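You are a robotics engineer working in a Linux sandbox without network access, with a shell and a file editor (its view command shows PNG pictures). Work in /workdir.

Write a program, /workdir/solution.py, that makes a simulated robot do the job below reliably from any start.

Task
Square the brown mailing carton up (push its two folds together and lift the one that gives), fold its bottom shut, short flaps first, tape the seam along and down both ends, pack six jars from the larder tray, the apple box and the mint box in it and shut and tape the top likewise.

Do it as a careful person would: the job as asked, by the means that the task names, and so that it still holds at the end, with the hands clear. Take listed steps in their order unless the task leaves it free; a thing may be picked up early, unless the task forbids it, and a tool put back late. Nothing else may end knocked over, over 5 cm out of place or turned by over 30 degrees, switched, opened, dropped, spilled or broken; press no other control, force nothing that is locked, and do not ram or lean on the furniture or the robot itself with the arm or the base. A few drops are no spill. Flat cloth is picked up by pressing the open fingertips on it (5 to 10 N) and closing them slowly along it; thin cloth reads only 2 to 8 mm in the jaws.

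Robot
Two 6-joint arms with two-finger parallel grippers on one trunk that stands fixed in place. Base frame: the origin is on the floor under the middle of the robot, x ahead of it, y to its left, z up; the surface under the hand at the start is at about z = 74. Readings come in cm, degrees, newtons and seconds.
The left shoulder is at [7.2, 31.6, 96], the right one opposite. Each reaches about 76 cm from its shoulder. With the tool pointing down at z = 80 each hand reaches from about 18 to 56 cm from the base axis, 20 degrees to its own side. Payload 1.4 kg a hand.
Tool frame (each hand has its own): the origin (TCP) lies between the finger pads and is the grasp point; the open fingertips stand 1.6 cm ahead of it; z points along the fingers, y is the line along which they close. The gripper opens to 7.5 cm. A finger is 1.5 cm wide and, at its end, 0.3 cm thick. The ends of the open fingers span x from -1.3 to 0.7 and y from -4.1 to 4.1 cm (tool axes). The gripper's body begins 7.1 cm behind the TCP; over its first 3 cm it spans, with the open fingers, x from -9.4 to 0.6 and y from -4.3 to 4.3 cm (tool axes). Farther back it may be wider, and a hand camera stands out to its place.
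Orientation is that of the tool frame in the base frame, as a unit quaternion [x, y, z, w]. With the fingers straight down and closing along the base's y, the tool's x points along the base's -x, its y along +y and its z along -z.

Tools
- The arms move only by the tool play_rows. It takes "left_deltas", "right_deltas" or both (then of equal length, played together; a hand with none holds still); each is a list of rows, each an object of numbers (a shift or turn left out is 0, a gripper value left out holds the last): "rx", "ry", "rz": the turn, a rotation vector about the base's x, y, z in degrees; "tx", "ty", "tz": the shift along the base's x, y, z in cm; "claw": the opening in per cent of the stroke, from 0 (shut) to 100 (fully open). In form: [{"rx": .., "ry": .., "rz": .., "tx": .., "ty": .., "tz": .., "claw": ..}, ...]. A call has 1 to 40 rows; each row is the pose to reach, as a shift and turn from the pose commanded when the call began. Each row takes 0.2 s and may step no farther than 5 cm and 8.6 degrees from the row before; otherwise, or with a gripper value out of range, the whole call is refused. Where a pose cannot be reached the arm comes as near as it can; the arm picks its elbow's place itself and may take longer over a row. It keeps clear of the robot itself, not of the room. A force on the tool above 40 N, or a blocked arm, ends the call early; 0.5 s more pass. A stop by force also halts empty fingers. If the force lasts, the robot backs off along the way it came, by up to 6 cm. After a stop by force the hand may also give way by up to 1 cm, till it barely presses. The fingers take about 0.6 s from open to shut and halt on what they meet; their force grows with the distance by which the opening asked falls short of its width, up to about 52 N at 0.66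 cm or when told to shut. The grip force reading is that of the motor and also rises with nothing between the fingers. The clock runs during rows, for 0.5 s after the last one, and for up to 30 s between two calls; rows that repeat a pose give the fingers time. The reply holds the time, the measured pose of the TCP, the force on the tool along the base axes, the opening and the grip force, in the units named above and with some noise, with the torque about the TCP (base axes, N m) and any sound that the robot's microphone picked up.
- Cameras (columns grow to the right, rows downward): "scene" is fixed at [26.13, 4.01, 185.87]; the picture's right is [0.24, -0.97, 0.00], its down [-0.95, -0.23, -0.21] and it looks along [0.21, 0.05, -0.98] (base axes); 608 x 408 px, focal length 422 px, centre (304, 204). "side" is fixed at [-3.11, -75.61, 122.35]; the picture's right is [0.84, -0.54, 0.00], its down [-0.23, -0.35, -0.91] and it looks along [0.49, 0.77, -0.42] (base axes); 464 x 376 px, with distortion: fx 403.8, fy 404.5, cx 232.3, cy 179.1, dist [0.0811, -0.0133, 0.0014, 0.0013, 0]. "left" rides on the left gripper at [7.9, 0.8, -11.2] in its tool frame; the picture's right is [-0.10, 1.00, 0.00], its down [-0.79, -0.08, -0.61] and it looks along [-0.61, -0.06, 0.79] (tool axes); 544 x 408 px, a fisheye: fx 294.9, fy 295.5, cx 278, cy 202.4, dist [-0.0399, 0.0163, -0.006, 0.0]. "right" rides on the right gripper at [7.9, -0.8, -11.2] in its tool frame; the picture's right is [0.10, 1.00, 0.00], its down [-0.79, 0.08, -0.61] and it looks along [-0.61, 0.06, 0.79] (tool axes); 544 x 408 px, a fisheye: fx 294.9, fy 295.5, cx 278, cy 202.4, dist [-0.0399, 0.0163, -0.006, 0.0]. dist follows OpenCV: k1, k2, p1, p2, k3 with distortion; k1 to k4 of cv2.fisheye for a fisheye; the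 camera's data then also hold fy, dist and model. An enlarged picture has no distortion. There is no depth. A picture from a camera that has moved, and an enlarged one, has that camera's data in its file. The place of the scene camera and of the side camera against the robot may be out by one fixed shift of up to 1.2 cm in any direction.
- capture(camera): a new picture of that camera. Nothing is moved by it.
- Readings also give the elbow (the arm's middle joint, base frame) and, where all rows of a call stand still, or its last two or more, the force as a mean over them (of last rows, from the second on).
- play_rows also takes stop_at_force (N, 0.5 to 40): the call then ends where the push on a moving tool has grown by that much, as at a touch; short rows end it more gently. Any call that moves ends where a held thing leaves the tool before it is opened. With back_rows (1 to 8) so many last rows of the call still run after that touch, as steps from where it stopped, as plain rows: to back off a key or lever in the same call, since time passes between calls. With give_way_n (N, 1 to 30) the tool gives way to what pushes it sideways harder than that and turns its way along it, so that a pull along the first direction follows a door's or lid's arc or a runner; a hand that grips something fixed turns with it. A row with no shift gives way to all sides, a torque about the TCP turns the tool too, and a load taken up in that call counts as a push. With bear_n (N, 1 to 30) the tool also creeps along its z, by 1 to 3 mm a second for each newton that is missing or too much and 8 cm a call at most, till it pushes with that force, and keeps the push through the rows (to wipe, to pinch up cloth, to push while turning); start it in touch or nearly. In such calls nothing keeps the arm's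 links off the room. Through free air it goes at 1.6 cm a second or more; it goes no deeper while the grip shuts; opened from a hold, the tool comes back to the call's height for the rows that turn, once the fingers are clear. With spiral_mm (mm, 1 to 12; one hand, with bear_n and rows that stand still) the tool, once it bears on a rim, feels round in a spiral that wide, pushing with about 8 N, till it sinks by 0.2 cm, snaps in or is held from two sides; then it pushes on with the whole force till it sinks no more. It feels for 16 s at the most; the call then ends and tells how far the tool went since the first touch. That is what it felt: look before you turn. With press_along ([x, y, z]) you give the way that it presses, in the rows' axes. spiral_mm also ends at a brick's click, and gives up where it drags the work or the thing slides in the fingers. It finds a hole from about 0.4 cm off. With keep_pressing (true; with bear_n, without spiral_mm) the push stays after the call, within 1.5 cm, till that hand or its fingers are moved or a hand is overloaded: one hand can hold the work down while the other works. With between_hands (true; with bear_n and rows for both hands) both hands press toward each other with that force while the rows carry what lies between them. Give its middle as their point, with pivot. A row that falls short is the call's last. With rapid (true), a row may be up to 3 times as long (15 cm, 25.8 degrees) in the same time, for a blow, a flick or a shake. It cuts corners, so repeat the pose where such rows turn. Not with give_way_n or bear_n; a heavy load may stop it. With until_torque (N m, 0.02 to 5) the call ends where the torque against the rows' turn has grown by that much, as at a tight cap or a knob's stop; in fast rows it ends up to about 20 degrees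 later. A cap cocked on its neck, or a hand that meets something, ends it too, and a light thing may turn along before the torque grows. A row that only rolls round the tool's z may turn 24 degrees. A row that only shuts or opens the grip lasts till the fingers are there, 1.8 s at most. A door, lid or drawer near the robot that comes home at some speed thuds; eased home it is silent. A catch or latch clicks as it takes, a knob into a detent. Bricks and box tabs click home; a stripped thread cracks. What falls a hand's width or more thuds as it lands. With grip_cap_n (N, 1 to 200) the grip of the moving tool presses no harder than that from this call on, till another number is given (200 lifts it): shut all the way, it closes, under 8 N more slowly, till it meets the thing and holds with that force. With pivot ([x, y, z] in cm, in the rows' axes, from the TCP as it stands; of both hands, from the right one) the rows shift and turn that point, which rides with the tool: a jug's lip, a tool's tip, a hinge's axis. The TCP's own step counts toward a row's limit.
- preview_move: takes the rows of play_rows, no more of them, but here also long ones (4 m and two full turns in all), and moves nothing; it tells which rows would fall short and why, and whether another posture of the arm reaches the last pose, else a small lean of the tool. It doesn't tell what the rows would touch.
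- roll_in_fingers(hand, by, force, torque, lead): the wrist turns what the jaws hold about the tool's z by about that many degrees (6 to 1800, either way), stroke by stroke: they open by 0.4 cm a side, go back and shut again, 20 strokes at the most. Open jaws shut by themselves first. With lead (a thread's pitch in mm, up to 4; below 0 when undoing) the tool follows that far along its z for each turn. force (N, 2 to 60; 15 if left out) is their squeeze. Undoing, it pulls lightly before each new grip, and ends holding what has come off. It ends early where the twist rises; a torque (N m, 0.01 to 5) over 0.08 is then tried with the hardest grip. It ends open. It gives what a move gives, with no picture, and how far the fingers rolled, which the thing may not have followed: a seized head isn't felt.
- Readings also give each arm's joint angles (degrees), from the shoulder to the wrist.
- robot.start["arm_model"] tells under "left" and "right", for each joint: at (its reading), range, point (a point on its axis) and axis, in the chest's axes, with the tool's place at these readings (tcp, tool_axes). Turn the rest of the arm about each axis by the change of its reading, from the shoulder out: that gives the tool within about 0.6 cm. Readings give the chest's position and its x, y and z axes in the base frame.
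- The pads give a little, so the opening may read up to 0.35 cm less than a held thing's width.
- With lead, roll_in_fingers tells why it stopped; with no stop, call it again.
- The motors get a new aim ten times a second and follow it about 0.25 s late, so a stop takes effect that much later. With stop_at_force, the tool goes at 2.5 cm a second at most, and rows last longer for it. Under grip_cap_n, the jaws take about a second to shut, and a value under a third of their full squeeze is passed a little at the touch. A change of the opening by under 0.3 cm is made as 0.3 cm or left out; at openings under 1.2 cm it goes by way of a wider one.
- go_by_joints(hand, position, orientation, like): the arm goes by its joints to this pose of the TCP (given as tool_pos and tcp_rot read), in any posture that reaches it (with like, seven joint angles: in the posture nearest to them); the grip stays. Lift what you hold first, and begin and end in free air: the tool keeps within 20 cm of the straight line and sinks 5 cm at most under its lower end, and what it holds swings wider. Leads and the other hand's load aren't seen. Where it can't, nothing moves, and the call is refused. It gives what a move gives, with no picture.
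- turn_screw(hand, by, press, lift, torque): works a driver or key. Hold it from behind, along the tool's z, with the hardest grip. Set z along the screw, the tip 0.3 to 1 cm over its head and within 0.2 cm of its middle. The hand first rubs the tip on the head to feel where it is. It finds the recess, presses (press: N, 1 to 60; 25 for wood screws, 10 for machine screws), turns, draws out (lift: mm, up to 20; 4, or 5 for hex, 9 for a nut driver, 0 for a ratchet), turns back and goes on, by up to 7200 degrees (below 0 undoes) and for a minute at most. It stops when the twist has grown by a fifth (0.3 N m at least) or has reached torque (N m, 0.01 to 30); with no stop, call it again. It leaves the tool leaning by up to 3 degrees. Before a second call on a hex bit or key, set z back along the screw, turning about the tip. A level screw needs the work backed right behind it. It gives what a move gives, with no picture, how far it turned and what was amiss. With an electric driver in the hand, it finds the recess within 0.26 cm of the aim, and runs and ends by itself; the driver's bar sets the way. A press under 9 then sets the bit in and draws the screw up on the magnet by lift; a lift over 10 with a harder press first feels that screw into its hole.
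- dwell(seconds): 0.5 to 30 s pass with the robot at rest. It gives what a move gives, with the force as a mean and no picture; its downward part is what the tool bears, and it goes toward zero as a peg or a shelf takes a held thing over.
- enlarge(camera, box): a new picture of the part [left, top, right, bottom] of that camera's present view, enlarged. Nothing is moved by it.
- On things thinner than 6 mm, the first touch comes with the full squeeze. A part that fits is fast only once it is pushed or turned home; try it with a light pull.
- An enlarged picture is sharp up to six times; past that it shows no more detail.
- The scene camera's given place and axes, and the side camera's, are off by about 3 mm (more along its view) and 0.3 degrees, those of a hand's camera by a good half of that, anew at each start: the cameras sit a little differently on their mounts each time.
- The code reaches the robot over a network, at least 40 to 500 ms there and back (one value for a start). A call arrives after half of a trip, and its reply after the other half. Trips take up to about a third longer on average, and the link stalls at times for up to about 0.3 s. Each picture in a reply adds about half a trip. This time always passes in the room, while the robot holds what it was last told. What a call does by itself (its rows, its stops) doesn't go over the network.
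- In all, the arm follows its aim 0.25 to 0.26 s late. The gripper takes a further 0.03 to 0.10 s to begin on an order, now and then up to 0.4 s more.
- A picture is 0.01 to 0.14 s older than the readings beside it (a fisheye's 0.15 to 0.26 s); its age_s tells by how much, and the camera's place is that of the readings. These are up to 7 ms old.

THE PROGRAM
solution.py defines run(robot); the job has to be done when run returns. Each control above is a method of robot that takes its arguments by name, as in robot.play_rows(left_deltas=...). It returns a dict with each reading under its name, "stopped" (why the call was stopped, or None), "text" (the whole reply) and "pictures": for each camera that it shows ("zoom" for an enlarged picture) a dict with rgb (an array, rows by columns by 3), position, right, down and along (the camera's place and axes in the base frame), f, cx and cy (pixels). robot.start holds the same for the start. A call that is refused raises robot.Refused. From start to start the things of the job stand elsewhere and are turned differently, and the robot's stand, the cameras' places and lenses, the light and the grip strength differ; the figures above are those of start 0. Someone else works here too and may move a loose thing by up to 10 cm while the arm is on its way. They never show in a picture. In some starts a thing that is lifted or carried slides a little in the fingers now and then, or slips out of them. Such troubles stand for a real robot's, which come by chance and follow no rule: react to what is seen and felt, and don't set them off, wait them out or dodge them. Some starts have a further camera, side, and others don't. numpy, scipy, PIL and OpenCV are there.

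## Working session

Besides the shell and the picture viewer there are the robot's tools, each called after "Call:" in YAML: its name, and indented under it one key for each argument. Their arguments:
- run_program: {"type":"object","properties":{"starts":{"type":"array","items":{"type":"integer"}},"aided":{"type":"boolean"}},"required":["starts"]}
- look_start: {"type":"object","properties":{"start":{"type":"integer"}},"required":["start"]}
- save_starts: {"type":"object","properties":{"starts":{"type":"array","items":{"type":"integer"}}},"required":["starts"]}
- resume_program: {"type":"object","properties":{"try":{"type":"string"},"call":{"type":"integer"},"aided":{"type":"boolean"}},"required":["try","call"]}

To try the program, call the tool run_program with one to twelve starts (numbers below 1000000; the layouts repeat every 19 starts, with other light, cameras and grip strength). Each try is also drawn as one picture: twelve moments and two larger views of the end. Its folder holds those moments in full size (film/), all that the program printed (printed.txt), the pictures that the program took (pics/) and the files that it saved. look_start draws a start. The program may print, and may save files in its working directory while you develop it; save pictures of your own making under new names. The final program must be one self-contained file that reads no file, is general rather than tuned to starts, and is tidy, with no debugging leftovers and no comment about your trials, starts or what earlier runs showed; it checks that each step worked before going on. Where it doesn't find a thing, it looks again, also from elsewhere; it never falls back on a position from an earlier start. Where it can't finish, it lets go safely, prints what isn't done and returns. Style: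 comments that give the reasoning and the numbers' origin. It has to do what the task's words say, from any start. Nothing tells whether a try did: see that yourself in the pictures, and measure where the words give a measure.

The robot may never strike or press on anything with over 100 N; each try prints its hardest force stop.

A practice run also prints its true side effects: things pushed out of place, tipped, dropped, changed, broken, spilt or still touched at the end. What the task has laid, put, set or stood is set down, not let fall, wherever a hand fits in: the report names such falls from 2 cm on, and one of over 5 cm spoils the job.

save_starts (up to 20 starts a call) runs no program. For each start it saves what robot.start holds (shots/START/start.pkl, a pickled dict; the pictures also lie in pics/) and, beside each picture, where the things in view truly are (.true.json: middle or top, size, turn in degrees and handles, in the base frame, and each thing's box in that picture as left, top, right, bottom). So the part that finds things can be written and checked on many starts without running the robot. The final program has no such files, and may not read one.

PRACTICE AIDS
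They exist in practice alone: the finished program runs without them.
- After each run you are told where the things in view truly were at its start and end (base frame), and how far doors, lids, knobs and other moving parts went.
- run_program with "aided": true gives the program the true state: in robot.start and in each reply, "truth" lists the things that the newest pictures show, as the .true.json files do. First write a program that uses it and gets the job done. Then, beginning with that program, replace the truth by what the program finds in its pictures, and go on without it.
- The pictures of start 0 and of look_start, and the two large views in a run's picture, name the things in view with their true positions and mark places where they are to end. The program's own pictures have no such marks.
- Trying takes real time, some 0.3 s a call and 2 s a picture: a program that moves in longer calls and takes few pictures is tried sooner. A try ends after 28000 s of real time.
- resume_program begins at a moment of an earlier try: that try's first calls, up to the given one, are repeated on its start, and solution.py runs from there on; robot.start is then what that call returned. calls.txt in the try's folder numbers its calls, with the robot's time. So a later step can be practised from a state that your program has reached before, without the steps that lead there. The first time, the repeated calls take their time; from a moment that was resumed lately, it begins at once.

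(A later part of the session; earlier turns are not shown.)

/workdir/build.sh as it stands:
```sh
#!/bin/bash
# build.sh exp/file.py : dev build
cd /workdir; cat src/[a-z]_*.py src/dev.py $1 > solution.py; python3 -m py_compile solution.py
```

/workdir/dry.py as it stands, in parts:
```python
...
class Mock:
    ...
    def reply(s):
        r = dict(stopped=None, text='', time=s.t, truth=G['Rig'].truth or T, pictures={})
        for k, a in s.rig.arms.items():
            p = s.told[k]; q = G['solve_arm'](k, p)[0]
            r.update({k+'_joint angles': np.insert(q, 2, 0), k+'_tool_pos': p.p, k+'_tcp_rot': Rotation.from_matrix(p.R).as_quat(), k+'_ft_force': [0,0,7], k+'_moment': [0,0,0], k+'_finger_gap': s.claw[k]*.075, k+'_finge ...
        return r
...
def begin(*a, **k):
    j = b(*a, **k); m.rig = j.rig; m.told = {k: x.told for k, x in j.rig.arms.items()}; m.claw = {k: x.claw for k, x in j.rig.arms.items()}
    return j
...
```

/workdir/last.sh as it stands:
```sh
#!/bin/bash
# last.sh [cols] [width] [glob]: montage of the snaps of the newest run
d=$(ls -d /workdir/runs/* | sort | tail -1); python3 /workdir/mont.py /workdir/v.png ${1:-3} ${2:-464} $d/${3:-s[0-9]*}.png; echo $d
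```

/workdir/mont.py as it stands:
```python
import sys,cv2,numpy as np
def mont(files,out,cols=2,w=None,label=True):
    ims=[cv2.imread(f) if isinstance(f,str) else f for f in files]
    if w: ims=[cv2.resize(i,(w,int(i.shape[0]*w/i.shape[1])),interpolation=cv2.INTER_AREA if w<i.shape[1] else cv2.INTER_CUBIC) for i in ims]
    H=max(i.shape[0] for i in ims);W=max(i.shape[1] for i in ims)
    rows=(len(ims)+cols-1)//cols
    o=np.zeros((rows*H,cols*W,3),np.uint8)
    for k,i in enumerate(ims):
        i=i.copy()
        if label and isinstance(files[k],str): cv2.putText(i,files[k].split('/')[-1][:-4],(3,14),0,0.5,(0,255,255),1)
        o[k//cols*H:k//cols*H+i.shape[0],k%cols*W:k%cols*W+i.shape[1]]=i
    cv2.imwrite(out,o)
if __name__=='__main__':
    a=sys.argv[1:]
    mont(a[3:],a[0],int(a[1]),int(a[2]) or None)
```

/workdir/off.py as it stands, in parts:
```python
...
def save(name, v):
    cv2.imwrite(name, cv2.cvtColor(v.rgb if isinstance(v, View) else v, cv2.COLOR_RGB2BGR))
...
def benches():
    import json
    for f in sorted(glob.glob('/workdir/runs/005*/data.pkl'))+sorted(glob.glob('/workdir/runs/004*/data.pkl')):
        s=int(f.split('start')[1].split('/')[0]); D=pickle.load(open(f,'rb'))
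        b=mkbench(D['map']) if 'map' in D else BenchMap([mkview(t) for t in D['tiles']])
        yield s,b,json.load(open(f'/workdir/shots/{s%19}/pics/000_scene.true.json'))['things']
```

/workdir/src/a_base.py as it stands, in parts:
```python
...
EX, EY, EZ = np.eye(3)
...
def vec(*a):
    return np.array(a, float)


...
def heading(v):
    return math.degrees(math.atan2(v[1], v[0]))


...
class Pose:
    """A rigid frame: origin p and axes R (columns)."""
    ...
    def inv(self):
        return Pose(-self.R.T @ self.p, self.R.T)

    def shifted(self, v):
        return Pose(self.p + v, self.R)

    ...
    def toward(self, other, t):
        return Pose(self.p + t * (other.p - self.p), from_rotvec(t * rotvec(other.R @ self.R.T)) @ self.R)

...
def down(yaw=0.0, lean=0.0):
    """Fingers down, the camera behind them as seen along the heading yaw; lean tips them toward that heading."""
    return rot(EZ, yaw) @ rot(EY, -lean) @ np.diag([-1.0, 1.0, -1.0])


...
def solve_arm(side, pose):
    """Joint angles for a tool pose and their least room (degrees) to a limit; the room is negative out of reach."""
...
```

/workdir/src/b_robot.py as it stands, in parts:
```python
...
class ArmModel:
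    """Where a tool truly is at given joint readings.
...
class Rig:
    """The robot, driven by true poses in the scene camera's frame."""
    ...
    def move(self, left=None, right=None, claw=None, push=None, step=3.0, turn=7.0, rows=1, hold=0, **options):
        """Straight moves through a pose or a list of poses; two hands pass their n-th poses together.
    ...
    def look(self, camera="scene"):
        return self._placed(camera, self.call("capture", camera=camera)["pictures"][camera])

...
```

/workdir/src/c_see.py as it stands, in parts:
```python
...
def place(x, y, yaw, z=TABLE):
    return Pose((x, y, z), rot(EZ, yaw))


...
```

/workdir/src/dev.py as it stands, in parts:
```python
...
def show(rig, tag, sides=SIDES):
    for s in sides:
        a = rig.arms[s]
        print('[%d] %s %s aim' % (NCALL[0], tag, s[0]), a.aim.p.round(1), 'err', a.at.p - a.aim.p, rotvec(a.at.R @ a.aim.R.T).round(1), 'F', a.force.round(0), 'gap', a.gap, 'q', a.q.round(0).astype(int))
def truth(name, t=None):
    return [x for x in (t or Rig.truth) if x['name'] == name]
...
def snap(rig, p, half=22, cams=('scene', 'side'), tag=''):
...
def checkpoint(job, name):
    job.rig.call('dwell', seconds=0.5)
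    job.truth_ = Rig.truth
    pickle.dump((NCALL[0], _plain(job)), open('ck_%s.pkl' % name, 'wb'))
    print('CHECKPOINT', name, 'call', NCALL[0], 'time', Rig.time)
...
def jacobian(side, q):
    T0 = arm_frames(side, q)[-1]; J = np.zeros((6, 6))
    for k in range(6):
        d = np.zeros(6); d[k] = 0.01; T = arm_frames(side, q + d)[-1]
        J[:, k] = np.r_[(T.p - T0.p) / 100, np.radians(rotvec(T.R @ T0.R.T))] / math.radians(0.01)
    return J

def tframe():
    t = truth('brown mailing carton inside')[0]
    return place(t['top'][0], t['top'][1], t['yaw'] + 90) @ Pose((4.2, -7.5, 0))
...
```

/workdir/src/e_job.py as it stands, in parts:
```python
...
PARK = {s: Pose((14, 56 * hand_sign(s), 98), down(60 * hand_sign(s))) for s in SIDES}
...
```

View /workdir/start0/pics/000_scene.png

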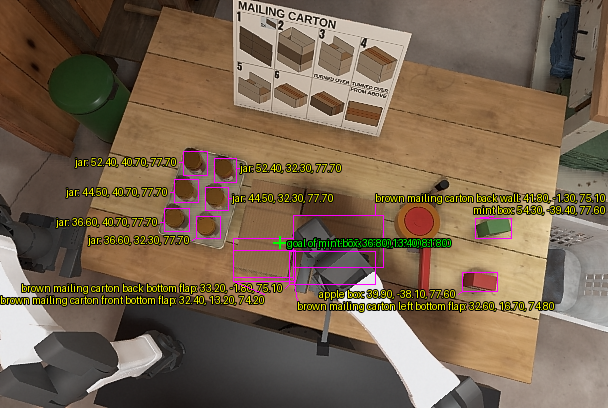

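View /workdir/start0/pics/000_side.png

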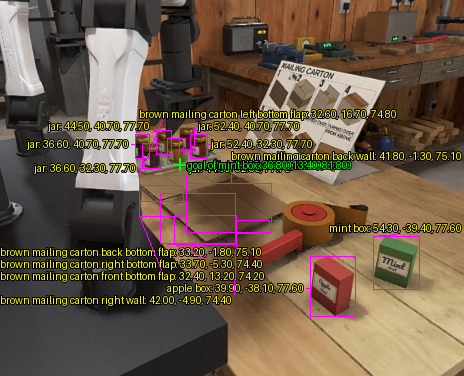

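```bash
cd /workdir && ls runs/002_start0 runs/002_start0/pics runs/016_start2 | head -80; python3 -c "
import json
for t in json.load(open('shots/2/pics/000_scene.true.json'))['things']: print({k:v for k,v in t.items() if k!='box'})
"
```

```text
runs/002_start0:
calls.txt
film
film.png
pics
printed.txt
solution.py

runs/002_start0/pics:

runs/016_start2:
calls.txt
film
film.png
pics
printed.txt
s00__side.png
solution.py
states.pkl
{'name': 'brown mailing carton', 'centre': [42.4, 0.3, 74.2], 'size': [22.0, 9.6, 0.4], 'yaw': -110.0, 'tilt': 0, 'foot_top_z': [74.0, 74.3]}
{'name': 'jar', 'centre': [57.4, 30.7, 77.7], 'size': [5.0, 5.0, 6.6], 'yaw': -90.0, 'tilt': 0, 'foot_top_z': [74.4, 81.0]}
{'name': 'brown mailing carton inside', 'top': [38.4, 1.7, 81.8], 'size': [20.8, 13.8], 'yaw': -110.0}
{'name': 'jar', 'centre': [57.4, 22.3, 77.7], 'size': [5.0, 5.0, 6.6], 'yaw': -81.0, 'tilt': 0, 'foot_top_z': [74.4, 81.0]}
{'name': 'jar', 'centre': [49.5, 30.7, 77.7], 'size': [5.0, 5.0, 6.6], 'yaw': -81.0, 'tilt': 0, 'foot_top_z': [74.4, 81.0]}
{'name': 'jar', 'centre': [49.5, 22.3, 77.7], 'size': [5.0, 5.0, 6.6], 'yaw': -99.0, 'tilt': 0, 'foot_top_z': [74.4, 81.0]}
{'name': 'jar', 'centre': [41.6, 30.7, 77.7], 'size': [5.0, 5.0, 6.6], 'yaw': -99.0, 'tilt': 0, 'foot_top_z': [74.4, 81.0]}
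{'name': 'jar', 'centre': [41.6, 22.3, 77.7], 'size': [5.0, 5.0, 6.6], 'yaw': -90.0, 'tilt': 0, 'foot_top_z': [74.4, 81.0]}
{'name': 'apple box', 'centre': [43.8, -51.8, 77.6], 'size': [5.6, 3.4, 7.2], 'yaw': -102.0, 'tilt': 0, 'foot_top_z': [74.0, 81.2]}
{'name': 'mint box', 'centre': [56.1, -49.3, 77.6], 'size': [5.6, 3.4, 7.2], 'yaw': -58.0, 'tilt': 0, 'foot_top_z': [74.0, 81.2]}
{'name': 'brown mailing carton back bottom flap', 'centre': [29.1, -10.8, 75.1], 'handles': [[25.0, -13.1, 75.1]], 'moves': 'turns', 'axis': [-0.35, -0.94, 0.0], 'pivot': [32.6, -12.1, 75.1], 'now': 0.0, 'shut_open': [90.0, 0.0]}
{'name': 'brown mailing carton back wall', 'centre': [37.1, -13.8, 75.1], 'moves': 'turns', 'axis': [-0.94, 0.35, 0.0], 'pivot': [33.3, -24.1, 74.9], 'now': 178.0, 'shut_open': [90.0, 0.0]}
{'name': 'brown mailing carton right bottom flap', 'centre': [28.2, -14.2, 74.4], 'handles': [[26.2, -10.9, 74.4]], 'moves': 'turns', 'axis': [0.35, 0.94, -0.03], 'pivot': [31.8, -15.5, 74.4], 'now': -0.0, 'shut_open': [90.0, 0.0]}
{'name': 'brown mailing carton right wall', 'centre': [35.9, -17.1, 74.4], 'moves': 'turns', 'axis': [-0.94, 0.35, 0.0], 'pivot': [38.5, -10.0, 74.3], 'now': 2.0, 'shut_open': [90.0, 0.0]}
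{'name': 'brown mailing carton back top flap', 'centre': [45.2, -16.8, 75.1], 'handles': [[48.0, -17.8, 75.1]], 'moves': 'turns', 'axis': [0.35, 0.94, 0.0], 'pivot': [41.7, -15.5, 75.1], 'now': 0.0, 'shut_open': [90.0, 0.0]}
{'name': 'brown mailing carton right top flap', 'centre': [43.6, -19.9, 74.4], 'handles': [[46.4, -21.0, 74.4]], 'moves': 'turns', 'axis': [-0.35, -0.94, 0.03], 'pivot': [40.1, -18.6, 74.4], 'now': -0.0, 'shut_open': [90.0, 0.0]}
```

```bash
cd /workdir && ls runs/003_start12 runs/003_start12/pics | head -40; cat > k.py <<'E'
exec(open('off.py').read())
ims=[]
for s,b,t in benches():
    ims.append(cv2.resize(b.rgb,None,fx=.55,fy=.55,interpolation=cv2.INTER_AREA))
    cv2.putText(ims[-1],str(s),(5,20),0,.7,(255,255,0),2)
ims.append(ims[0]*0)
rows=[np.hstack(ims[i:i+3]) for i in range(0,12,3)]
save('v.png',np.vstack(rows))
E
python3 k.py
```

```text
runs/003_start12:
calls.txt
film
film.png
g1.png
g2.png
pics
printed.txt
r1.png
r2.png
r3.png
r4.png
s1.png
s2.png
s3.png
s4.png
solution.py

runs/003_start12/pics:
000_left.json
000_left.png
000_right.json
000_right.png
000_scene.json
000_scene.png
000_side.json
000_side.png
003_right.json
003_right.png
004_zoom.json
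004_zoom.png
007_right.json
007_right.png
009_right.json
009_right.png
012_right.json
012_right.png
013_zoom.json
013_zoom.png
014_zoom.json
```

View /workdir/v.png

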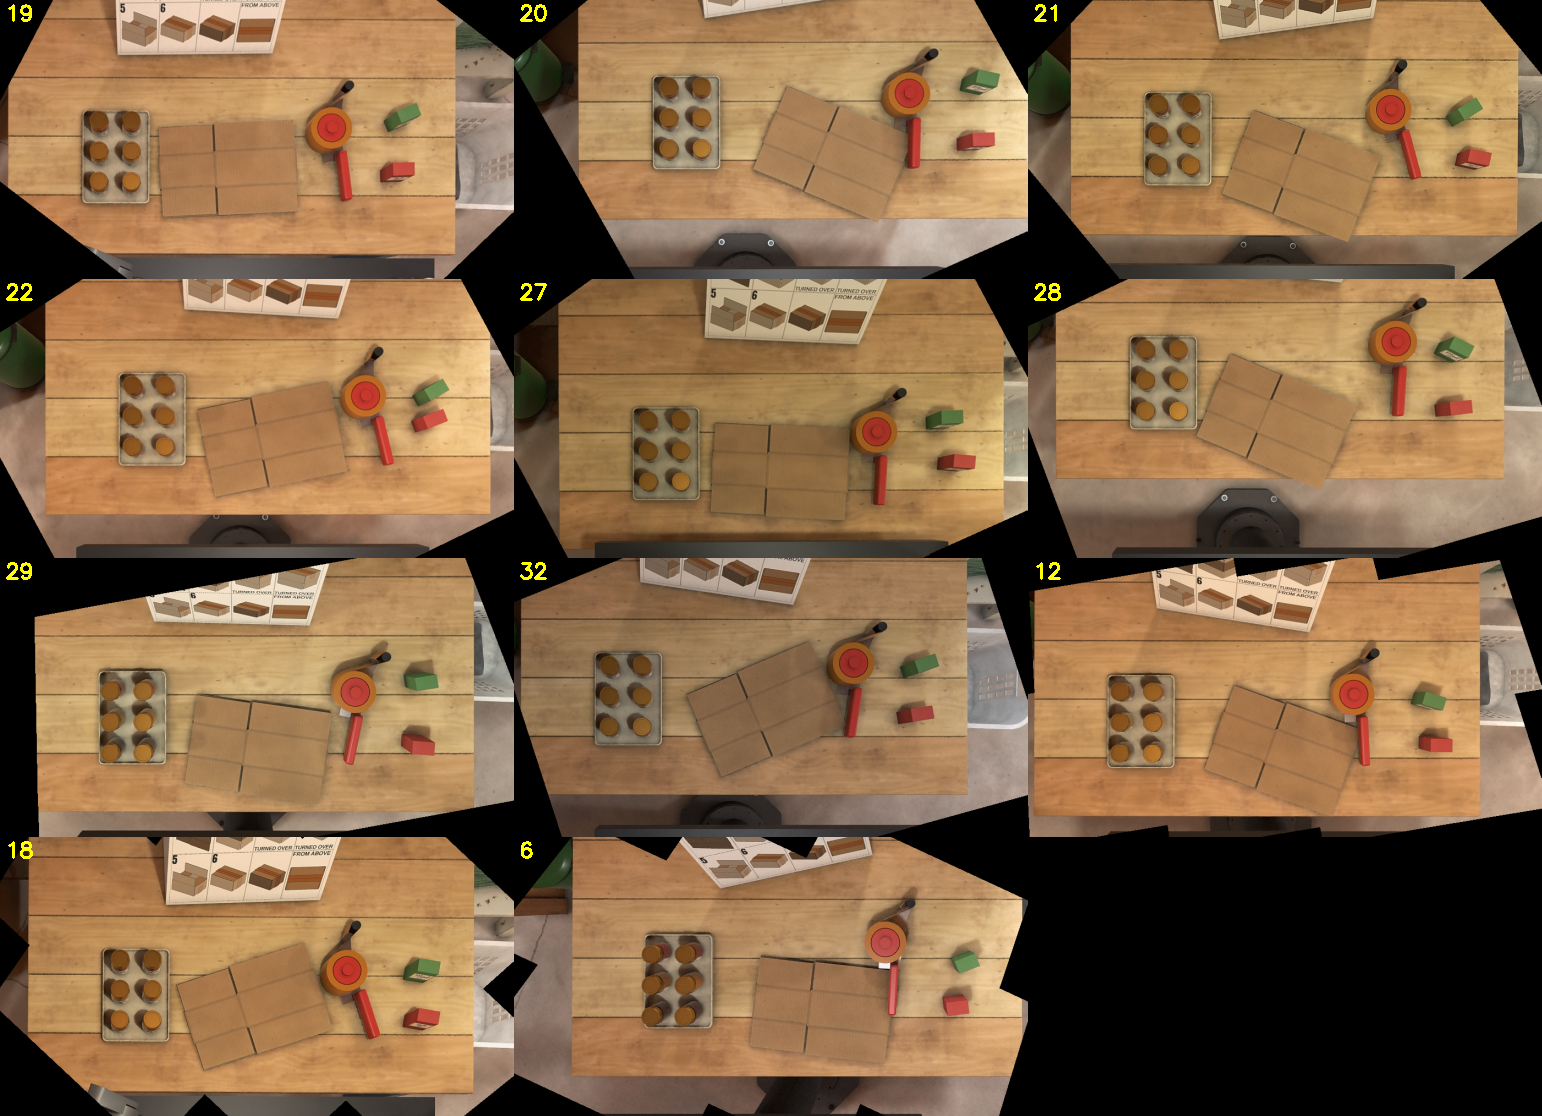

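View /workdir/runs/016_start2/s00__side.png

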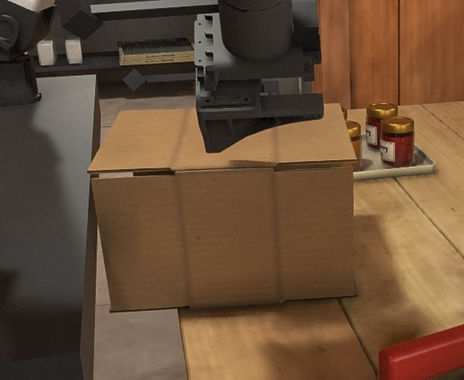

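```bash
cd /workdir && cat > k.py <<'E'
exec(open('off.py').read())
import json,itertools
for s in range(19):
    T=[]
    for c in ('scene','side','left','right'):
        try: T+=json.load(open(f'shots/{s}/pics/000_{c}.true.json'))['things']
        except: pass
    g=[t for t in T if 'gun' in t['name']]; j=np.array([t['centre'] for t in T if t['name']=='jar'])
    print(s, g[0]['centre'] if g else None, g[0]['yaw'] if g else '', g[0]['size'] if g else '', 'jars', j.min(0)[:2], j.max(0)[:2]) if len(j) else print(s)
def gunpose(C,u,z,psi):
    # C: x = travel direction ; gun x = down turned back by psi
    gx=-EZ*math.cos(math.radians(psi))-EX*math.sin(math.radians(psi)); gy=-EX*math.cos(math.radians(psi))+EZ*math.sin(math.radians(psi))
    return C@Pose((u,0,z),np.column_stack([gx,gy,np.cross(gx,gy)]))
res=[]
for lam in (0,15,30,45):
  hold=Pose((-18.5,3.4,0),down(0,lam))
  for h in range(90,271,10):
    best=None
    for cx in (34,38,42,46,50):
      for cy in (-10,-5,0,5,10):
        r=[]
        for top in (91.5,84.6):
            C=place(cx,cy,h,top)
            for u,z,ps in ((-12.6,-4.5,(-45,-30,-15,0,8)),(-12.6,1,(-45,-30,-15,0,8)),(0,1.2,(-20,0,20,40,60)),(12.6,1,(45,55,70,85)),(12.6,-4.5,(50,60,70,85)),(12.6,-4.5,(30,))):
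                r.append(max(solve_arm('right',gunpose(C,u,z,p)@hold)[1] for p in ps))
        res.append((min(r),lam,h,cx,cy,np.round(r)))
res.sort(key=lambda r:-r[0])
for cx in (34,38,42,46,50):
    for r in [r for r in res if r[3]==cx][:6]: print(r)
E
python3 k.py
```

```text
0 None   jars [36.6 32.3] [52.4 40.7]
1 None   jars [46.6 17.3] [62.4 25.7]
2 None   jars [41.6 22.3] [57.4 30.7]
3 None   jars [41.6 22.3] [57.4 30.7]
4 None   jars [46.6 17.3] [62.4 25.7]
5 None   jars [46.6 37.3] [62.4 45.7]
6 None   jars [41.6 17.3] [57.4 25.7]
7 None   jars [36.6 22.3] [52.4 30.7]
8 None   jars [31.6 22.3] [47.4 30.7]
9 None   jars [51.6 27.3] [67.4 35.7]
10 None   jars [36.6 27.3] [52.4 35.7]
11 None   jars [36.6 22.3] [52.4 30.7]
12 [48.2, -21.0, 76.9] 3.0 [30.7, 12.5, 5.8] jars [36.6 32.3] [52.4 40.7]
13 None   jars [41.6 32.3] [57.4 40.7]
14 None   jars [41.6 37.3] [57.4 45.7]
15 None   jars [41.6 37.3] [57.4 45.7]
16 None   jars [36.6 32.3] [52.4 40.7]
17 None   jars [41.6 27.3] [57.4 35.7]
18 [46.9, -25.9, 76.9] 18.0 [30.7, 12.5, 5.8] jars [36.6 27.3] [52.4 35.7]
(np.float64(-1.2119828459827886), 15, 190, 34, -10, array([13.,  1., 12., -1.,  0., 11., 13., 13., 13.,  9., 11., 11.]))
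(np.float64(-2.2644183610335062), 30, 190, 34, -10, array([14., -0., 25., -2.,  1., 21., 28., 17., 27., 10.,  2., 14.]))
(np.float64(-3.026178537786734), 30, 180, 34, -10, array([19., 19., 16.,  3.,  3., -3., 19., 19., 16.,  3.,  3., -3.]))
(np.float64(-3.061401747642293), 45, 190, 34, -5, array([16., -3., 15., -1., 10., -0., 19., 19., 17., 10., 10., -0.]))
(np.float64(-5.918801913956855), 15, 200, 34, 5, array([ 5.,  3., 13.,  4.,  2., -6.,  5.,  5., 13., -0., -6., -6.]))
(np.float64(-10.029967771005943), 15, 200, 34, 0, array([ 13.,  -1.,  16.,  15.,   3.,  15.,  13.,  13.,  15.,   4., -10.,  10.]))
(np.float64(-3.171677812022793), 45, 180, 38, -10, array([16., -3., 14.,  0.,  9., -1., 19., 19., 16.,  9.,  9., -1.]))
(np.float64(-8.706901920657032), 15, 190, 38, 0, array([ 2.,  2., 12.,  3., -0., -9.,  2.,  2., 12., -3., -9., -9.]))
(np.float64(-10.763148777375932), 30, 180, 38, -5, array([  9.,   8.,  10.,   1.,  -3., -11.,   9.,   9.,   5.,  -6., -11., -11.]))
(np.float64(-12.096812258066905), 15, 190, 38, -5, array([ 13.,  12.,  17.,  12.,   1.,  11.,  13.,  13.,  16.,   3., -12.,   8.]))
(np.float64(-16.044817963966608), 15, 190, 38, 5, array([-10., -10.,   8.,   0.,  -2., -16., -10., -10.,   8.,  -1.,  -4., -16.]))
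(np.float64(-17.954727845455892), 30, 180, 38, 0, array([ -1.,  -1.,   6.,   3.,  -4., -18.,  -1.,  -1.,   6.,  -8.,  -9., -18.]))
(np.float64(-11.530081223367972), 15, 180, 42, -5, array([ -1.,  -1.,  10.,   1.,  -2., -12.,  -1.,  -1.,  10.,  -5.,  -9., -12.]))
(np.float64(-12.328975873664149), 15, 180, 42, -10, array([ 14.,  14.,  18.,   9.,   0.,   5.,  14.,  14.,  14.,   2., -12.,   5.]))
(np.float64(-12.5546871017917), 30, 170, 42, -10, array([  7.,   7.,   9.,   1.,  -4., -13.,   7.,   7.,   3.,  -6., -10., -13.]))
(-13.975327921535765, 30, 180, 42, 0, array([  1., -14.,   9.,   3.,   0., -13.,   1.,   1.,   9.,  -3.,  -6., -13.]))
(-14.116469510397067, 30, 180, 42, -5, array([ 10., -14.,  13.,   1.,  -1.,  -5.,  10.,  10.,   9.,  -1.,  -8.,  -5.]))
(np.float64(-16.557260244821833), 45, 170, 42, -10, array([  9.,   3.,   6.,  -5., -17., -16.,  10.,   9.,   5., -17., -17., -16.]))
(-12.691222101636228, 30, 170, 46, -10, array([  7., -13.,  11.,   1.,  -2.,  -9.,   7.,   7.,  10.,  -1.,  -7.,  -9.]))
(np.float64(-14.391612773614526), 15, 170, 46, -10, array([ -6.,  -6.,   9.,  -0.,  -3., -14.,  -6.,  -6.,   9.,  -5.,  -8., -14.]))
(np.float64(-15.612370277061729), 15, 180, 46, 0, array([-11., -14.,   8.,   4.,   3., -16., -11., -11.,   8.,  -0.,  -3., -16.]))
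(np.float64(-15.985981707688126), 30, 170, 46, -5, array([ -2.,  -2.,   7.,   5.,  -1., -16.,  -2.,  -2.,   7.,  -5.,  -5., -16.]))
(-19.446539722577327, 15, 180, 46, -5, array([  1., -19.,  11.,   4.,   1.,  -8.,   1.,   1.,  11.,  -0.,  -1.,  -8.]))
(np.float64(-19.652753391944003), 15, 180, 46, 5, array([-19., -19.,   6.,  10.,   3., -20., -19., -19.,   6.,  -2.,  -6., -20.]))
(-14.4728010830746, 15, 170, 50, -10, array([ -6., -14.,   9.,   1.,  -0., -12.,  -6.,  -6.,   9.,   1.,  -2., -12.]))
(np.float64(-18.29605359785225), 15, 170, 50, -5, array([-16., -16.,   6.,   6.,   2., -18., -16., -16.,   6.,  -1.,  -5., -18.]))
(np.float64(-18.559207266551397), 30, 160, 50, -10, array([ -6.,  -6.,   6.,   6.,   1., -19.,  -6.,  -6.,   6.,  -0.,  -2., -19.]))
(np.float64(-22.05814325509121), 15, 160, 50, -10, array([-20., -20.,   4.,   5.,   0., -22., -20., -20.,   4.,  -4.,  -8., -22.]))
(np.float64(-23.012068324854738), 15, 170, 50, 0, array([-23., -23.,   4.,  10.,   4., -22., -23., -23.,   4.,  -3.,  -7., -22.]))
(np.float64(-23.121797489147212), 30, 160, 50, -5, array([-13., -13.,   3.,   7.,   5., -23., -13., -13.,   3.,   5.,  -4., -23.]))
```

```bash
cd /workdir && python3 mont.py v.png 3 520 runs/003_start12/{g1,g2,r1,r2,r3,r4,s1,s2,s3}.png; tail -30 runs/003_start12/printed.txt | cut -c1-250
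```

```text
right_finger_force: 0.0
right_joint angles: [6.5, 38.6, 0.0, 66.3, 75.0, 90.0, 6.4]
right_elbow: [24.4, -27.89, 116.59]
left joints allow a turn about the tool's z of: [140.0, -100.0]
right joints allow a turn about the tool's z of: [110.0, -130.0]
chest position: [-0.02, -0.01, 95.99]
chest axes: [[1.0, 0.0, 0.0], [0.0, 1.0, 0.0], [0.0, 0.0, 1.0]] ['stopped', 'text', 'time', 'left_tool_pos', 'left_tcp_rot', 'left_ft_force', 'left_moment', 'left_finger_gap', 'left_finger_force', 'left_joint angles', 'left_elbow', 'right_tool_pos', 
[1] m1 l aim [35. 20. 92.] err [-0.13 -0.03 -0.02] [-0.2  0.1 -0.1] F [-2.   0.8  0.5] gap 7.5 0.1 q [17. 18. 98. 64. 90. 17.]
[1] m1 r aim [ 45. -25.  92.] err [ 0.04 -0.04  0.1 ] [-0.  -0.1  0.1] F [-2.4  0.6  0.3] gap 7.5 0.0 q [ 6. 39. 66. 75. 90.  6.]
[2] dw l aim [35. 20. 92.] err [-0.09 -0.03  0.02] [-0.2  0.1 -0.1] F [-2.2  1.5 -0.3] gap 7.5 0.1 q [17. 18. 98. 65. 90. 17.]
[2] dw r aim [ 45. -25.  92.] err [ 0.05 -0.04  0.1 ] [ 0.1 -0.1  0.1] F [-0.9  0.  -0.4] gap 7.5 0.0 q [ 6. 39. 66. 75. 90.  6.]
  [5] | right joints allow a turn about the tool's z of: [110.0, -120.0]
[5] m2 l aim [35. 20. 92.] err [-0.08 -0.03  0.02] [-0.2 -0.  -0.1] F [-1.1  0.5 -1.3] gap 7.5 0.1 q [17. 18. 98. 64. 90. 17.]
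[5] m2 r aim [ 54. -25.  88.] err [-0.03  0.12  0.12] [ 0.1  0.1 -0.1] F [-4.9 -0.2 -1.3] gap 7.5 0.1 q [ 6. 41. 71. 48. 92.  6.]
  [7] | right joints allow a turn about the tool's z of: [190.0, -50.0]
[7] m2 l aim [35. 20. 92.] err [-0.07 -0.05  0.02] [-0.2 -0.  -0.1] F [-1.1  0.5  0. ] gap 7.5 0.1 q [17. 18. 98. 64. 90. 17.]
[7] m2 r aim [ 50. -32.  88.] err [-0.05  0.03 -0.04] [ 0.1 -0.3 -0.2] F [ 2.8 -0.6  0.7] gap 7.5 0.0 q [ -4.  36.  80.  55.  72. -63.]
  [9] | right joints allow a turn about the tool's z of: [30.0, -30.0]
[9] m2 l aim [35. 20. 92.] err [-0.06 -0.04  0.02] [-0.2 -0.  -0.1] F [-0.2  0.2 -0.6] gap 7.5 0.1 q [17. 18. 98. 64. 90. 17.]
[9] m2 r aim [ 52. -12.  88.] err [-0.03 -0.03  0.02] [-0.  -0.2  0.2] F [-4.6 -3.1 -0.8] gap 7.5 0.0 q [ 23.  55.  46.  77. 110.  82.]
  [13] | right joints allow a turn about the tool's z of: [110.0, -130.0]
[13] m2 l aim [35. 20. 92.] err [-0.06 -0.04  0.02] [-0.2 -0.  -0.1] F [-1.   0.1 -0.3] gap 7.5 0.1 q [17. 18. 98. 64. 90. 17.]
[13] m2 r aim [ 35. -25.  90.] err [ 0.04  0.01 -0.06] [-0.1  0.1 -0.1] F [3.2 1.2 0.3] gap 0.0 43.8 q [  9.  17. 104.  60.  90.   9.]
  [17] | right joints allow a turn about the tool's z of: [80.0, -160.0]
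[17] m2 l aim [35. 20. 92.] err [-0.06 -0.04  0.01] [-0.2  0.  -0. ] F [-0.8 -0.5 -0.3] gap 7.5 0.0 q [17. 18. 98. 64. 90. 17.]
[17] m2 r aim [ 35. -25.  90.] err [-0.01  0.04 -0.03] [-0.2  0.1  0.2] F [ 1.3  0.1 -0.7] gap 7.5 0.0 q [  5.  15. 106.  59.  90.  37.]
  [19] | right joints allow a turn about the tool's z of: [170.0, -70.0]
[19] m2 l aim [35. 20. 92.] err [-0.05 -0.04  0.01] [-0.2  0.  -0. ] F [ 1.3  0.7 -0.6] gap 7.5 0.1 q [17. 18. 98. 64. 90. 17.]
[19] m2 r aim [ 35. -25.  90.] err [ 0.02  0.01 -0.01] [-0.2  0.  -0.4] F [-0.6 -0.2 -1.4] gap 7.5 0.0 q [ 16.  14. 107.  59.  90. -42.]
24.836801528930664
```

View /workdir/v.png

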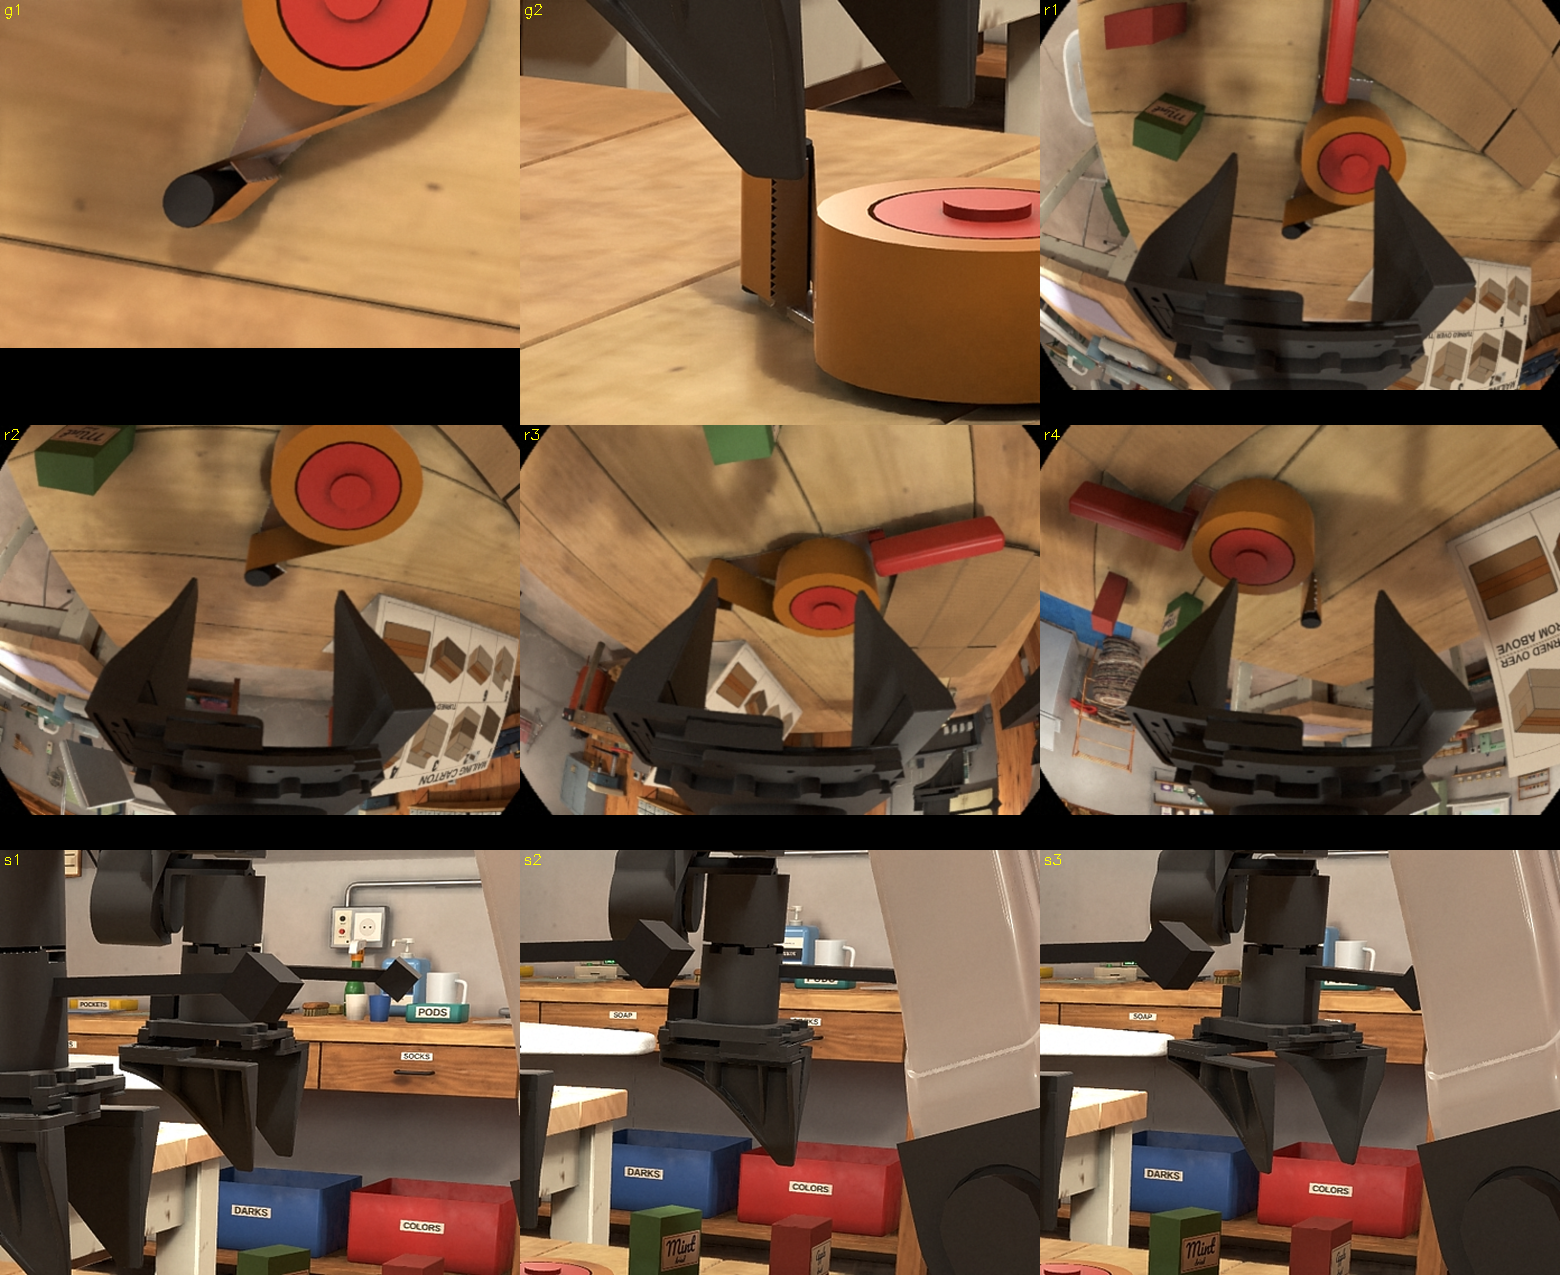

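```bash
cd /workdir && cat > k.py <<'E'
exec(open('off.py').read())
def gunpose(C,u,z,psi):
    gx=-EZ*math.cos(math.radians(psi))-EX*math.sin(math.radians(psi)); gy=-EX*math.cos(math.radians(psi))+EZ*math.sin(math.radians(psi))
    return C@Pose((u,0,z),np.column_stack([gx,gy,np.cross(gx,gy)]))
for lam in (-20,0,15):
  hold=Pose((-18.5,3.4,0),down(180,-lam))
  print('lam',lam,hold.R[:,2])
  for h in range(100,191,10):
    o=[]
    for cx in (40,46,52):
      for cy in (-8,2,12):
        r=[]
        for top in (91.5,84.6):
            C=place(cx,cy,h,top)
            for u,z,p in ((-12.6,-4.5,-10),(-12.6,1,-10),(0,1.2,20),(12.6,1,55),(12.6,-4.5,55),(12.6,-4.5,25)):
                r.append(solve_arm('right',gunpose(C,u,z,p)@hold)[1])
        o.append('%4.0f'%min(r))
      o.append('|')
    print(h,*o)
E
python3 k.py
```

```text
lam -20 [-0.34  0.   -0.94]
100  -40  -35  -54 |  -27  -24  -68 |  -17  -14  -88 |
110  -32  -28  -21 |  -21  -18  -21 |  -11   -9  -38 |
120  -27  -22  -15 |  -16  -13   -7 |   -8   -3    2 |
130  -24  -17  -10 |  -19   -8   -1 |  -13   -1    8 |
140  -30  -15   -4 |  -26  -11    3 |  -20   -6    7 |
150  -44  -20   -6 |  -38  -17   -2 |  -30  -13    2 |
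160  -67  -30  -11 |  -54  -27   -8 |  -43  -22  -29 |
170 -101  -44  -19 |  -76  -38  -18 |  -64  -53  -74 |
180 -127  -61  -29 | -124  -55  -63 | -123  -99 -119 |
190  -88  -89  -53 |  -97 -100 -109 | -158 -150 -166 |
lam 0 [ 0.  0. -1.]
100   11   -5 -107 |   21  -26 -120 |   24  -46 -137 |
110   20   21  -60 |   23   24  -71 |   28   18  -86 |
120   18   22   -3 |   20   27  -18 |   23   33  -32 |
130   10   25   28 |   11   26   35 |   14   28   31 |
140    2   16   32 |    3   17   33 |    6   19   34 |
150   -6    8   22 |   -5    9   23 |   -2   11  -13 |
160  -17   -0   14 |  -14    1   11 |  -25  -33  -55 |
170  -49   -9    6 |  -28  -16  -43 |  -60  -71  -96 |
180  -59  -18  -31 |  -41  -52  -82 |  -92 -107 -135 |
190 -149  -31  -68 | -206  -85 -119 | -263 -140 -172 |
lam 15 [ 0.26 -0.   -0.97]
100   13  -85 -184 |   17  -89 -184 |  -13 -103 -195 |
110   18  -27 -123 |   24  -32 -127 |   30  -46 -138 |
120   23   22  -66 |   31   28  -70 |   38   23  -80 |
130   29   29   -1 |   38   35  -12 |   38   40  -21 |
140   27   35   36 |   30   41   35 |   11   12  -18 |
150   19   34   40 |   19   21    0 |  -44  -43  -60 |
160    5   26   11 |  -36  -32  -51 |  -89  -86 -103 |
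170  -32  -23  -44 |  -85  -76  -94 | -139 -131 -147 |
180  -85  -69  -87 | -140 -124 -139 | -196 -180 -192 |
190 -138 -122 -133 | -195 -179 -187 | -252 -238 -243 |
```

```bash
cd /workdir
cat >> src/dev.py <<'E'
def tgun():
    t = truth('red tape gun')[0]
    return place(t['centre'][0], t['centre'][1], t['yaw'], t['centre'][2]) @ Pose((-2.33, -1.62, 0))
def wrench(arm):
    """outside force and torque (about TCP, base axes) from the motors' lag"""
    return np.linalg.solve(jacobian(arm.side, arm.q).T, -arm.lag / ArmModel.SOFT)
def tall(*words):
    for x in Rig.truth:
        if any(w in x['name'] for w in words): print('   ', {k: v for k, v in x.items() if k != 'box'})
E
cat > exp/e13.py <<'E'
def run(robot):
    job=begin(robot,'006_start2','a'); rig=job.rig; R=rig.right
    off=job.off=job.flat.p-tframe().p
    rig.move(left=PARK['left'],right=Pose((44,-38,95),down(10,20)),step=4.5,turn=8)
    rig.look('scene'); tall('gun','tape')
    G=tgun().shifted(off) if truth('red tape gun') else place(52,-35,15,76.9)
    A=Pose((-3.4,0,-0.7),down(0,25)); B=Pose((-1.6,0,-0.7),down(180))
    rig.move(right=[(G@A).shifted(7*EZ),G@A],claw=60,step=2); show(rig,'at',['right']); print(wrench(R))
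    rig.move(right=G@A,claw=0,hold=3); show(rig,'grip',['right']); print(R.grip)
    rig.move(right=(G@A).shifted(8*EZ),step=2,hold=2); show(rig,'lift',['right']); print(wrench(R)); tall('gun','tape')
    snap(rig,G.p+6*EZ,cams=('side',))
    R.load=(A.inv()(4,1.5,0),4.0)
    H=place(35,-46,65,76.9)
    rig.move(right=[(H@A).shifted(8*EZ),(H@A).shifted(1*EZ)],step=2.5); show(rig,'over',['right']); print(wrench(R)); tall('gun')
    R.load=(np.zeros(3),0)
    rig.move(right=H@A,step=.5); rig.move(right=H@A,claw=60,hold=2); rig.move(right=(H@A).shifted(8*EZ))
    H=tgun().shifted(off); print(H.p,heading(H.R[:,0]))
    mid=Pose(H.p+vec(0,0,12),down(-25))
    rig.move(right=[mid,(H@B).shifted(8*EZ),H@B],step=2.5,turn=8); show(rig,'at',['right'])
    rig.move(right=H@B,claw=0,hold=3); show(rig,'grip',['right'])
    R.load=(B.inv()(4,1.5,0),4.0)
    rig.move(right=(H@B).shifted(12*EZ),step=2,hold=2); show(rig,'lift',['right']); print(wrench(R)); tall('gun')
    snap(rig,H.p+8*EZ,cams=('side','right'))
    def gunpose(C,u,z,psi):
        gx=-EZ*math.cos(math.radians(psi))-EX*math.sin(math.radians(psi)); gy=-EX*math.cos(math.radians(psi))+EZ*math.sin(math.radians(psi))
        return C@Pose((u,0,z),np.column_stack([gx,gy,np.cross(gx,gy)]))@Pose((-16.45,3.4,0))@B
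    C=place(*job.flat(0,-6,0)[:2],110,75.1)
    rig.move(right=[Pose((38,-35,102),(H@B).toward(gunpose(C,-8,8,20),.3).R),gunpose(C,-8,8,20)],hold=2); show(rig,'hang',['right']); print(wrench(R)); tall('gun')
    snap(rig,C(-8,0,12),cams=('side','right'))
    checkpoint(job,'c')
E
./build.sh exp/e13.py && sed -i "s/^T = json.load.*/T = json.load(open('\/workdir\/shots\/2\/pics\/000_scene.true.json'))['things']\nGUN = dict(name='red tape gun', centre=[54, -33, 76.9], yaw=15.0, tilt=0)/; s/truth=G\['Rig'\].truth or T/truth=(G['Rig'].truth or T) + ([] if G['truth']('red tape gun') else [GUN])/" dry.py && python3 dry.py
```

```text
  [45] LIMIT right room -38.2 at row 29/34 [ 51.26 -35.31  84.2 ] [-10.  32.  94.  49.  90. 156.]
  [46] LIMIT right room -38.2 at row 0/4 [ 51.26 -35.31  76.2 ] [-10.  41. 100.  35.  90. 156.]
  [47] LIMIT right room -38.3 at row 5/8 [ 51.26 -35.31  88.2 ] [-10.  29.  89.  55.  88. 156.]
  [50] LIMIT right room -60.7 at row 8/26 [ 38.32 -32.84 101.91] [-28.   1. 103.  82.  45. 178.]
dry time 38
```

```bash
cd /workdir && sed 's/centre=\[54, -33, 76.9\], yaw=15.0/centre=[34.5,-43.2,76.9], yaw=65.0/' dry.py > dry2.py && python3 dry2.py; rm dry2.py
```

```text
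dry time 32
```

Call:
resume_program:
  try: "006_start2"
  call: 34
  aided: true

```text
start 2: the program ran to its end; ended at 100 s after 19 calls; force stops 0; side effects: pc gun is still touched; picture: runs/017_start2/film.png
truly, at the start (base frame, cm): brown mailing carton middle [42.4, 0.3, 74.2], turned -110.0 degrees; jar middle [57.4, 30.7, 77.7], turned -90.0 degrees; brown mailing carton inside top [38.4, 1.7, 81.8], turned -110.0 degrees; jar middle [57.4, 22.3, 77.7], turned -81.0 degrees; jar middle [49.5, 30.7, 77.7], turned -81.0 degrees; jar middle [49.5, 22.3, 77.7], turned -99.0 degrees; jar middle [41.6, 30.7, 77.7], turned -99.0 degrees; jar middle [41.6, 22.3, 77.7], turned -90.0 degrees; apple box middle [43.8, -51.8, 77.6], turned -102.0 degrees; mint box middle [56.1, -49.3, 77.6], turned -58.0 degrees; brown mailing carton back bottom flap middle [29.1, -10.8, 75.1], turned to 0.0 degrees (shut 90.0, open 0.0); brown mailing carton back wall middle [37.1, -13.8, 75.1], turned to 178.0 degrees (shut 90.0, open 0.0); brown mailing carton right bottom flap middle [28.2, -14.2, 74.4], turned to -0.0 degrees (shut 90.0, open 0.0); brown mailing carton right wall middle [35.9, -17.1, 74.4], turned to 2.0 degrees (shut 90.0, open 0.0); brown mailing carton back top flap middle [45.2, -16.8, 75.1], turned to 0.0 degrees (shut 90.0, open 0.0); brown mailing carton right top flap middle [43.6, -19.9, 74.4], turned to -0.0 degrees (shut 90.0, open 0.0)
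truly, at the end (base frame, cm): brown mailing carton middle [42.4, 0.3, 74.2], turned -110.0 degrees; jar middle [57.4, 30.7, 77.7], turned -90.0 degrees; brown mailing carton inside top [38.4, 1.7, 81.8], turned -110.0 degrees; jar middle [57.4, 22.3, 77.7], turned -81.0 degrees; jar middle [49.5, 30.7, 77.7], turned -81.0 degrees; jar middle [49.5, 22.3, 77.7], turned -99.0 degrees; jar middle [41.6, 30.7, 77.7], turned -99.0 degrees; jar middle [41.6, 22.3, 77.7], turned -90.0 degrees; apple box middle [43.8, -51.8, 77.6], turned -102.0 degrees; mint box middle [56.1, -49.3, 77.6], turned -58.0 degrees; red tape gun middle [40.6, -19.7, 98.7], turned -65.0 degrees; brown mailing carton back wall middle [37.1, -13.8, 75.1], turned to 178.0 degrees (shut 90.0, open 0.0); brown mailing carton back top flap middle [45.2, -16.8, 75.1], turned to 0.0 degrees (shut 90.0, open 0.0); brown mailing carton right wall middle [35.9, -17.1, 74.4], turned to 2.0 degrees (shut 90.0, open 0.0); brown mailing carton right top flap middle [43.6, -19.9, 74.4], turned to -0.0 degrees (shut 90.0, open 0.0); brown mailing carton back bottom flap middle [29.1, -10.8, 75.1], turned to 0.0 degrees (shut 90.0, open 0.0)
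truly, parts that move: brown mailing carton back bottom flap turns from 90 (shut) to 0 (open) degrees: 0 at the start, 0 to 0 on the way, 0 at the end; brown mailing carton back wall turns from 90 (shut) to 0 (open) degrees: 178 at the start, 178 to 178 on the way, 178 at the end; brown mailing carton right bottom flap turns from 90 (shut) to 0 (open) degrees: -0 at the start, -0 to -0 on the way, -0 at the end; brown mailing carton right wall turns from 90 (shut) to 0 (open) degrees: 2 at the start, 2 to 2 on the way, 2 at the end; brown mailing carton back top flap turns from 90 (shut) to 0 (open) degrees: 0 at the start, 0 to 0 on the way, 0 at the end; brown mailing carton right top flap turns from 90 (shut) to 0 (open) degrees: -0 at the start, -0 to -0 on the way, -0 at the end; brown mailing carton left wall turns from 90 (shut) to 0 (open) degrees: 2 at the start, 2 to 2 on the way, 2 at the end; brown mailing carton left bottom flap turns from 90 (shut) to 0 (open) degrees: 0 at the start, 0 to 0 on the way, 0 at the end
5.0, 'tilt': 0, 'foot_top_z': [74.0, 79.8], 'handles': [[44.5, -35.5, 76.9]]}
[37] at r aim [ 48.6 -34.2  76.2] err [ 0.07 -0.07  0.17] [-0.1  0.   0.2] F [ 3. -1. -2.] gap 4.52 q [ -8  34 114   5  80 -20]
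[ 3.83 -1.5   2.53  0.24  1.17  0.19]
[38] grip r aim [ 48.6 -34.2  76.2] err [ 0.03 -0.17  0.11] [-0.2  0.   0.1] F [0. 0. 0.] gap 2.18 q [ -8  34 114   5  80 -20]
60.0
[39] lift r aim [ 48.6 -34.2  84.2] err [-1.05 -0.17 -0.64] [-0.6  3.  -0.2] F [ 0. -1. -4.] gap 2.18 q [ -8  24 108  23  81 -20]
[13.62 -2.4  -3.91  0.36  3.4   0.31]
    {'name': 'red tape gun', 'centre': [52.0, -31.4, 83.8], 'size': [30.7, 12.5, 5.8], 'yaw': 15.0, 'tilt': 3, 'foot_top_z': [80.2, 87.5], 'handles': [[43.4, -35.5, 84.3]]}
[40] T : C [42.4, 0.3, 74.2] yaw -110 tilt 0; backT=0; backW=178; red tape gun [52.0, -31.4, 83.8] yaw 15 tilt 3; rightB=-0; rightT=-0; rightW=2
[41] over r aim [ 33.6 -49.1  77.2] err [ 0.11 -0.04  0.2 ] [ 0.1 -0.1 -0.1] F [-1.  0. -3.] gap 2.18 q [ -43   30  116   38   66 -108]
[ 2.98 -2.73 -0.77  0.32  0.82  0.22]
    {'name': 'red tape gun', 'centre': [34.1, -43.4, 78.0], 'size': [30.7, 12.5, 5.8], 'yaw': 65.0, 'tilt': 1, 'foot_top_z': [74.9, 81.0], 'handles': [[31.6, -52.6, 77.9]]}
[ 35.12 -46.22  76.9 ] 65.0
[45] at r aim [ 34.4 -47.7  76.2] err [ 0.11 -0.04  0.13] [0.  0.  0.3] F [-0.  0.  1.] gap 4.49 q [-42  30 119  26  90  74]
[46] grip r aim [ 34.4 -47.7  76.2] err [ 0.07 -0.02  0.07] [ 0.1 -0.1  0.3] F [1. 0. 1.] gap 2.18 q [-42  30 119  26  90  74]
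[47] lift r aim [ 34.4 -47.7  88.2] err [0.06 0.   0.04] [ 0.4  0.1 -0. ] F [ 1. -0. -5.] gap 2.18 q [-42  16 108  52  89  74]
[ 10.58 -10.61  -1.28   2.24   2.68   0.66]
    {'name': 'red tape gun', 'centre': [34.0, -43.7, 88.9], 'size': [30.7, 12.5, 5.8], 'yaw': 65.0, 'tilt': 0, 'foot_top_z': [85.9, 91.8], 'handles': [[31.6, -52.9, 88.8]]}
[49] T : C [42.4, 0.3, 74.2] yaw -110 tilt 0; backT=0; backW=178; red tape gun [34.0, -43.7, 88.9] yaw 65 tilt 0; rightB=-0; rightT=-0; rightW=2
[50] hang r aim [ 40.7 -16.6 101.2] err [ 0.11 -0.05  0.55] [ 0.8 -0.9 -0.5] F [-1. -0. -2.] gap 2.18 q [ 28 -26 164 -54  97 -18]
[-1.81  2.5  -1.26 -0.02  0.48 -0.56]
    {'name': 'red tape gun', 'centre': [40.6, -19.7, 98.7], 'size': [30.7, 12.5, 5.8], 'yaw': -65.0, 'tilt': 92, 'foot_top_z': [82.1, 115.3], 'handles': [[38.7, -15.4, 107.0]]}
[52] T : C [42.4, 0.3, 74.2] yaw -110 tilt 0; backB=0; backT=0; backW=178; red tape gun [40.6, -19.7, 98.7] yaw -65 tilt 92; rightT=-0; rightW=2
CHECKPOINT c call 53 time 100.0
```

```bash
cd /workdir && ./last.sh 3 500
```

```text
/workdir/runs/017_start2
```

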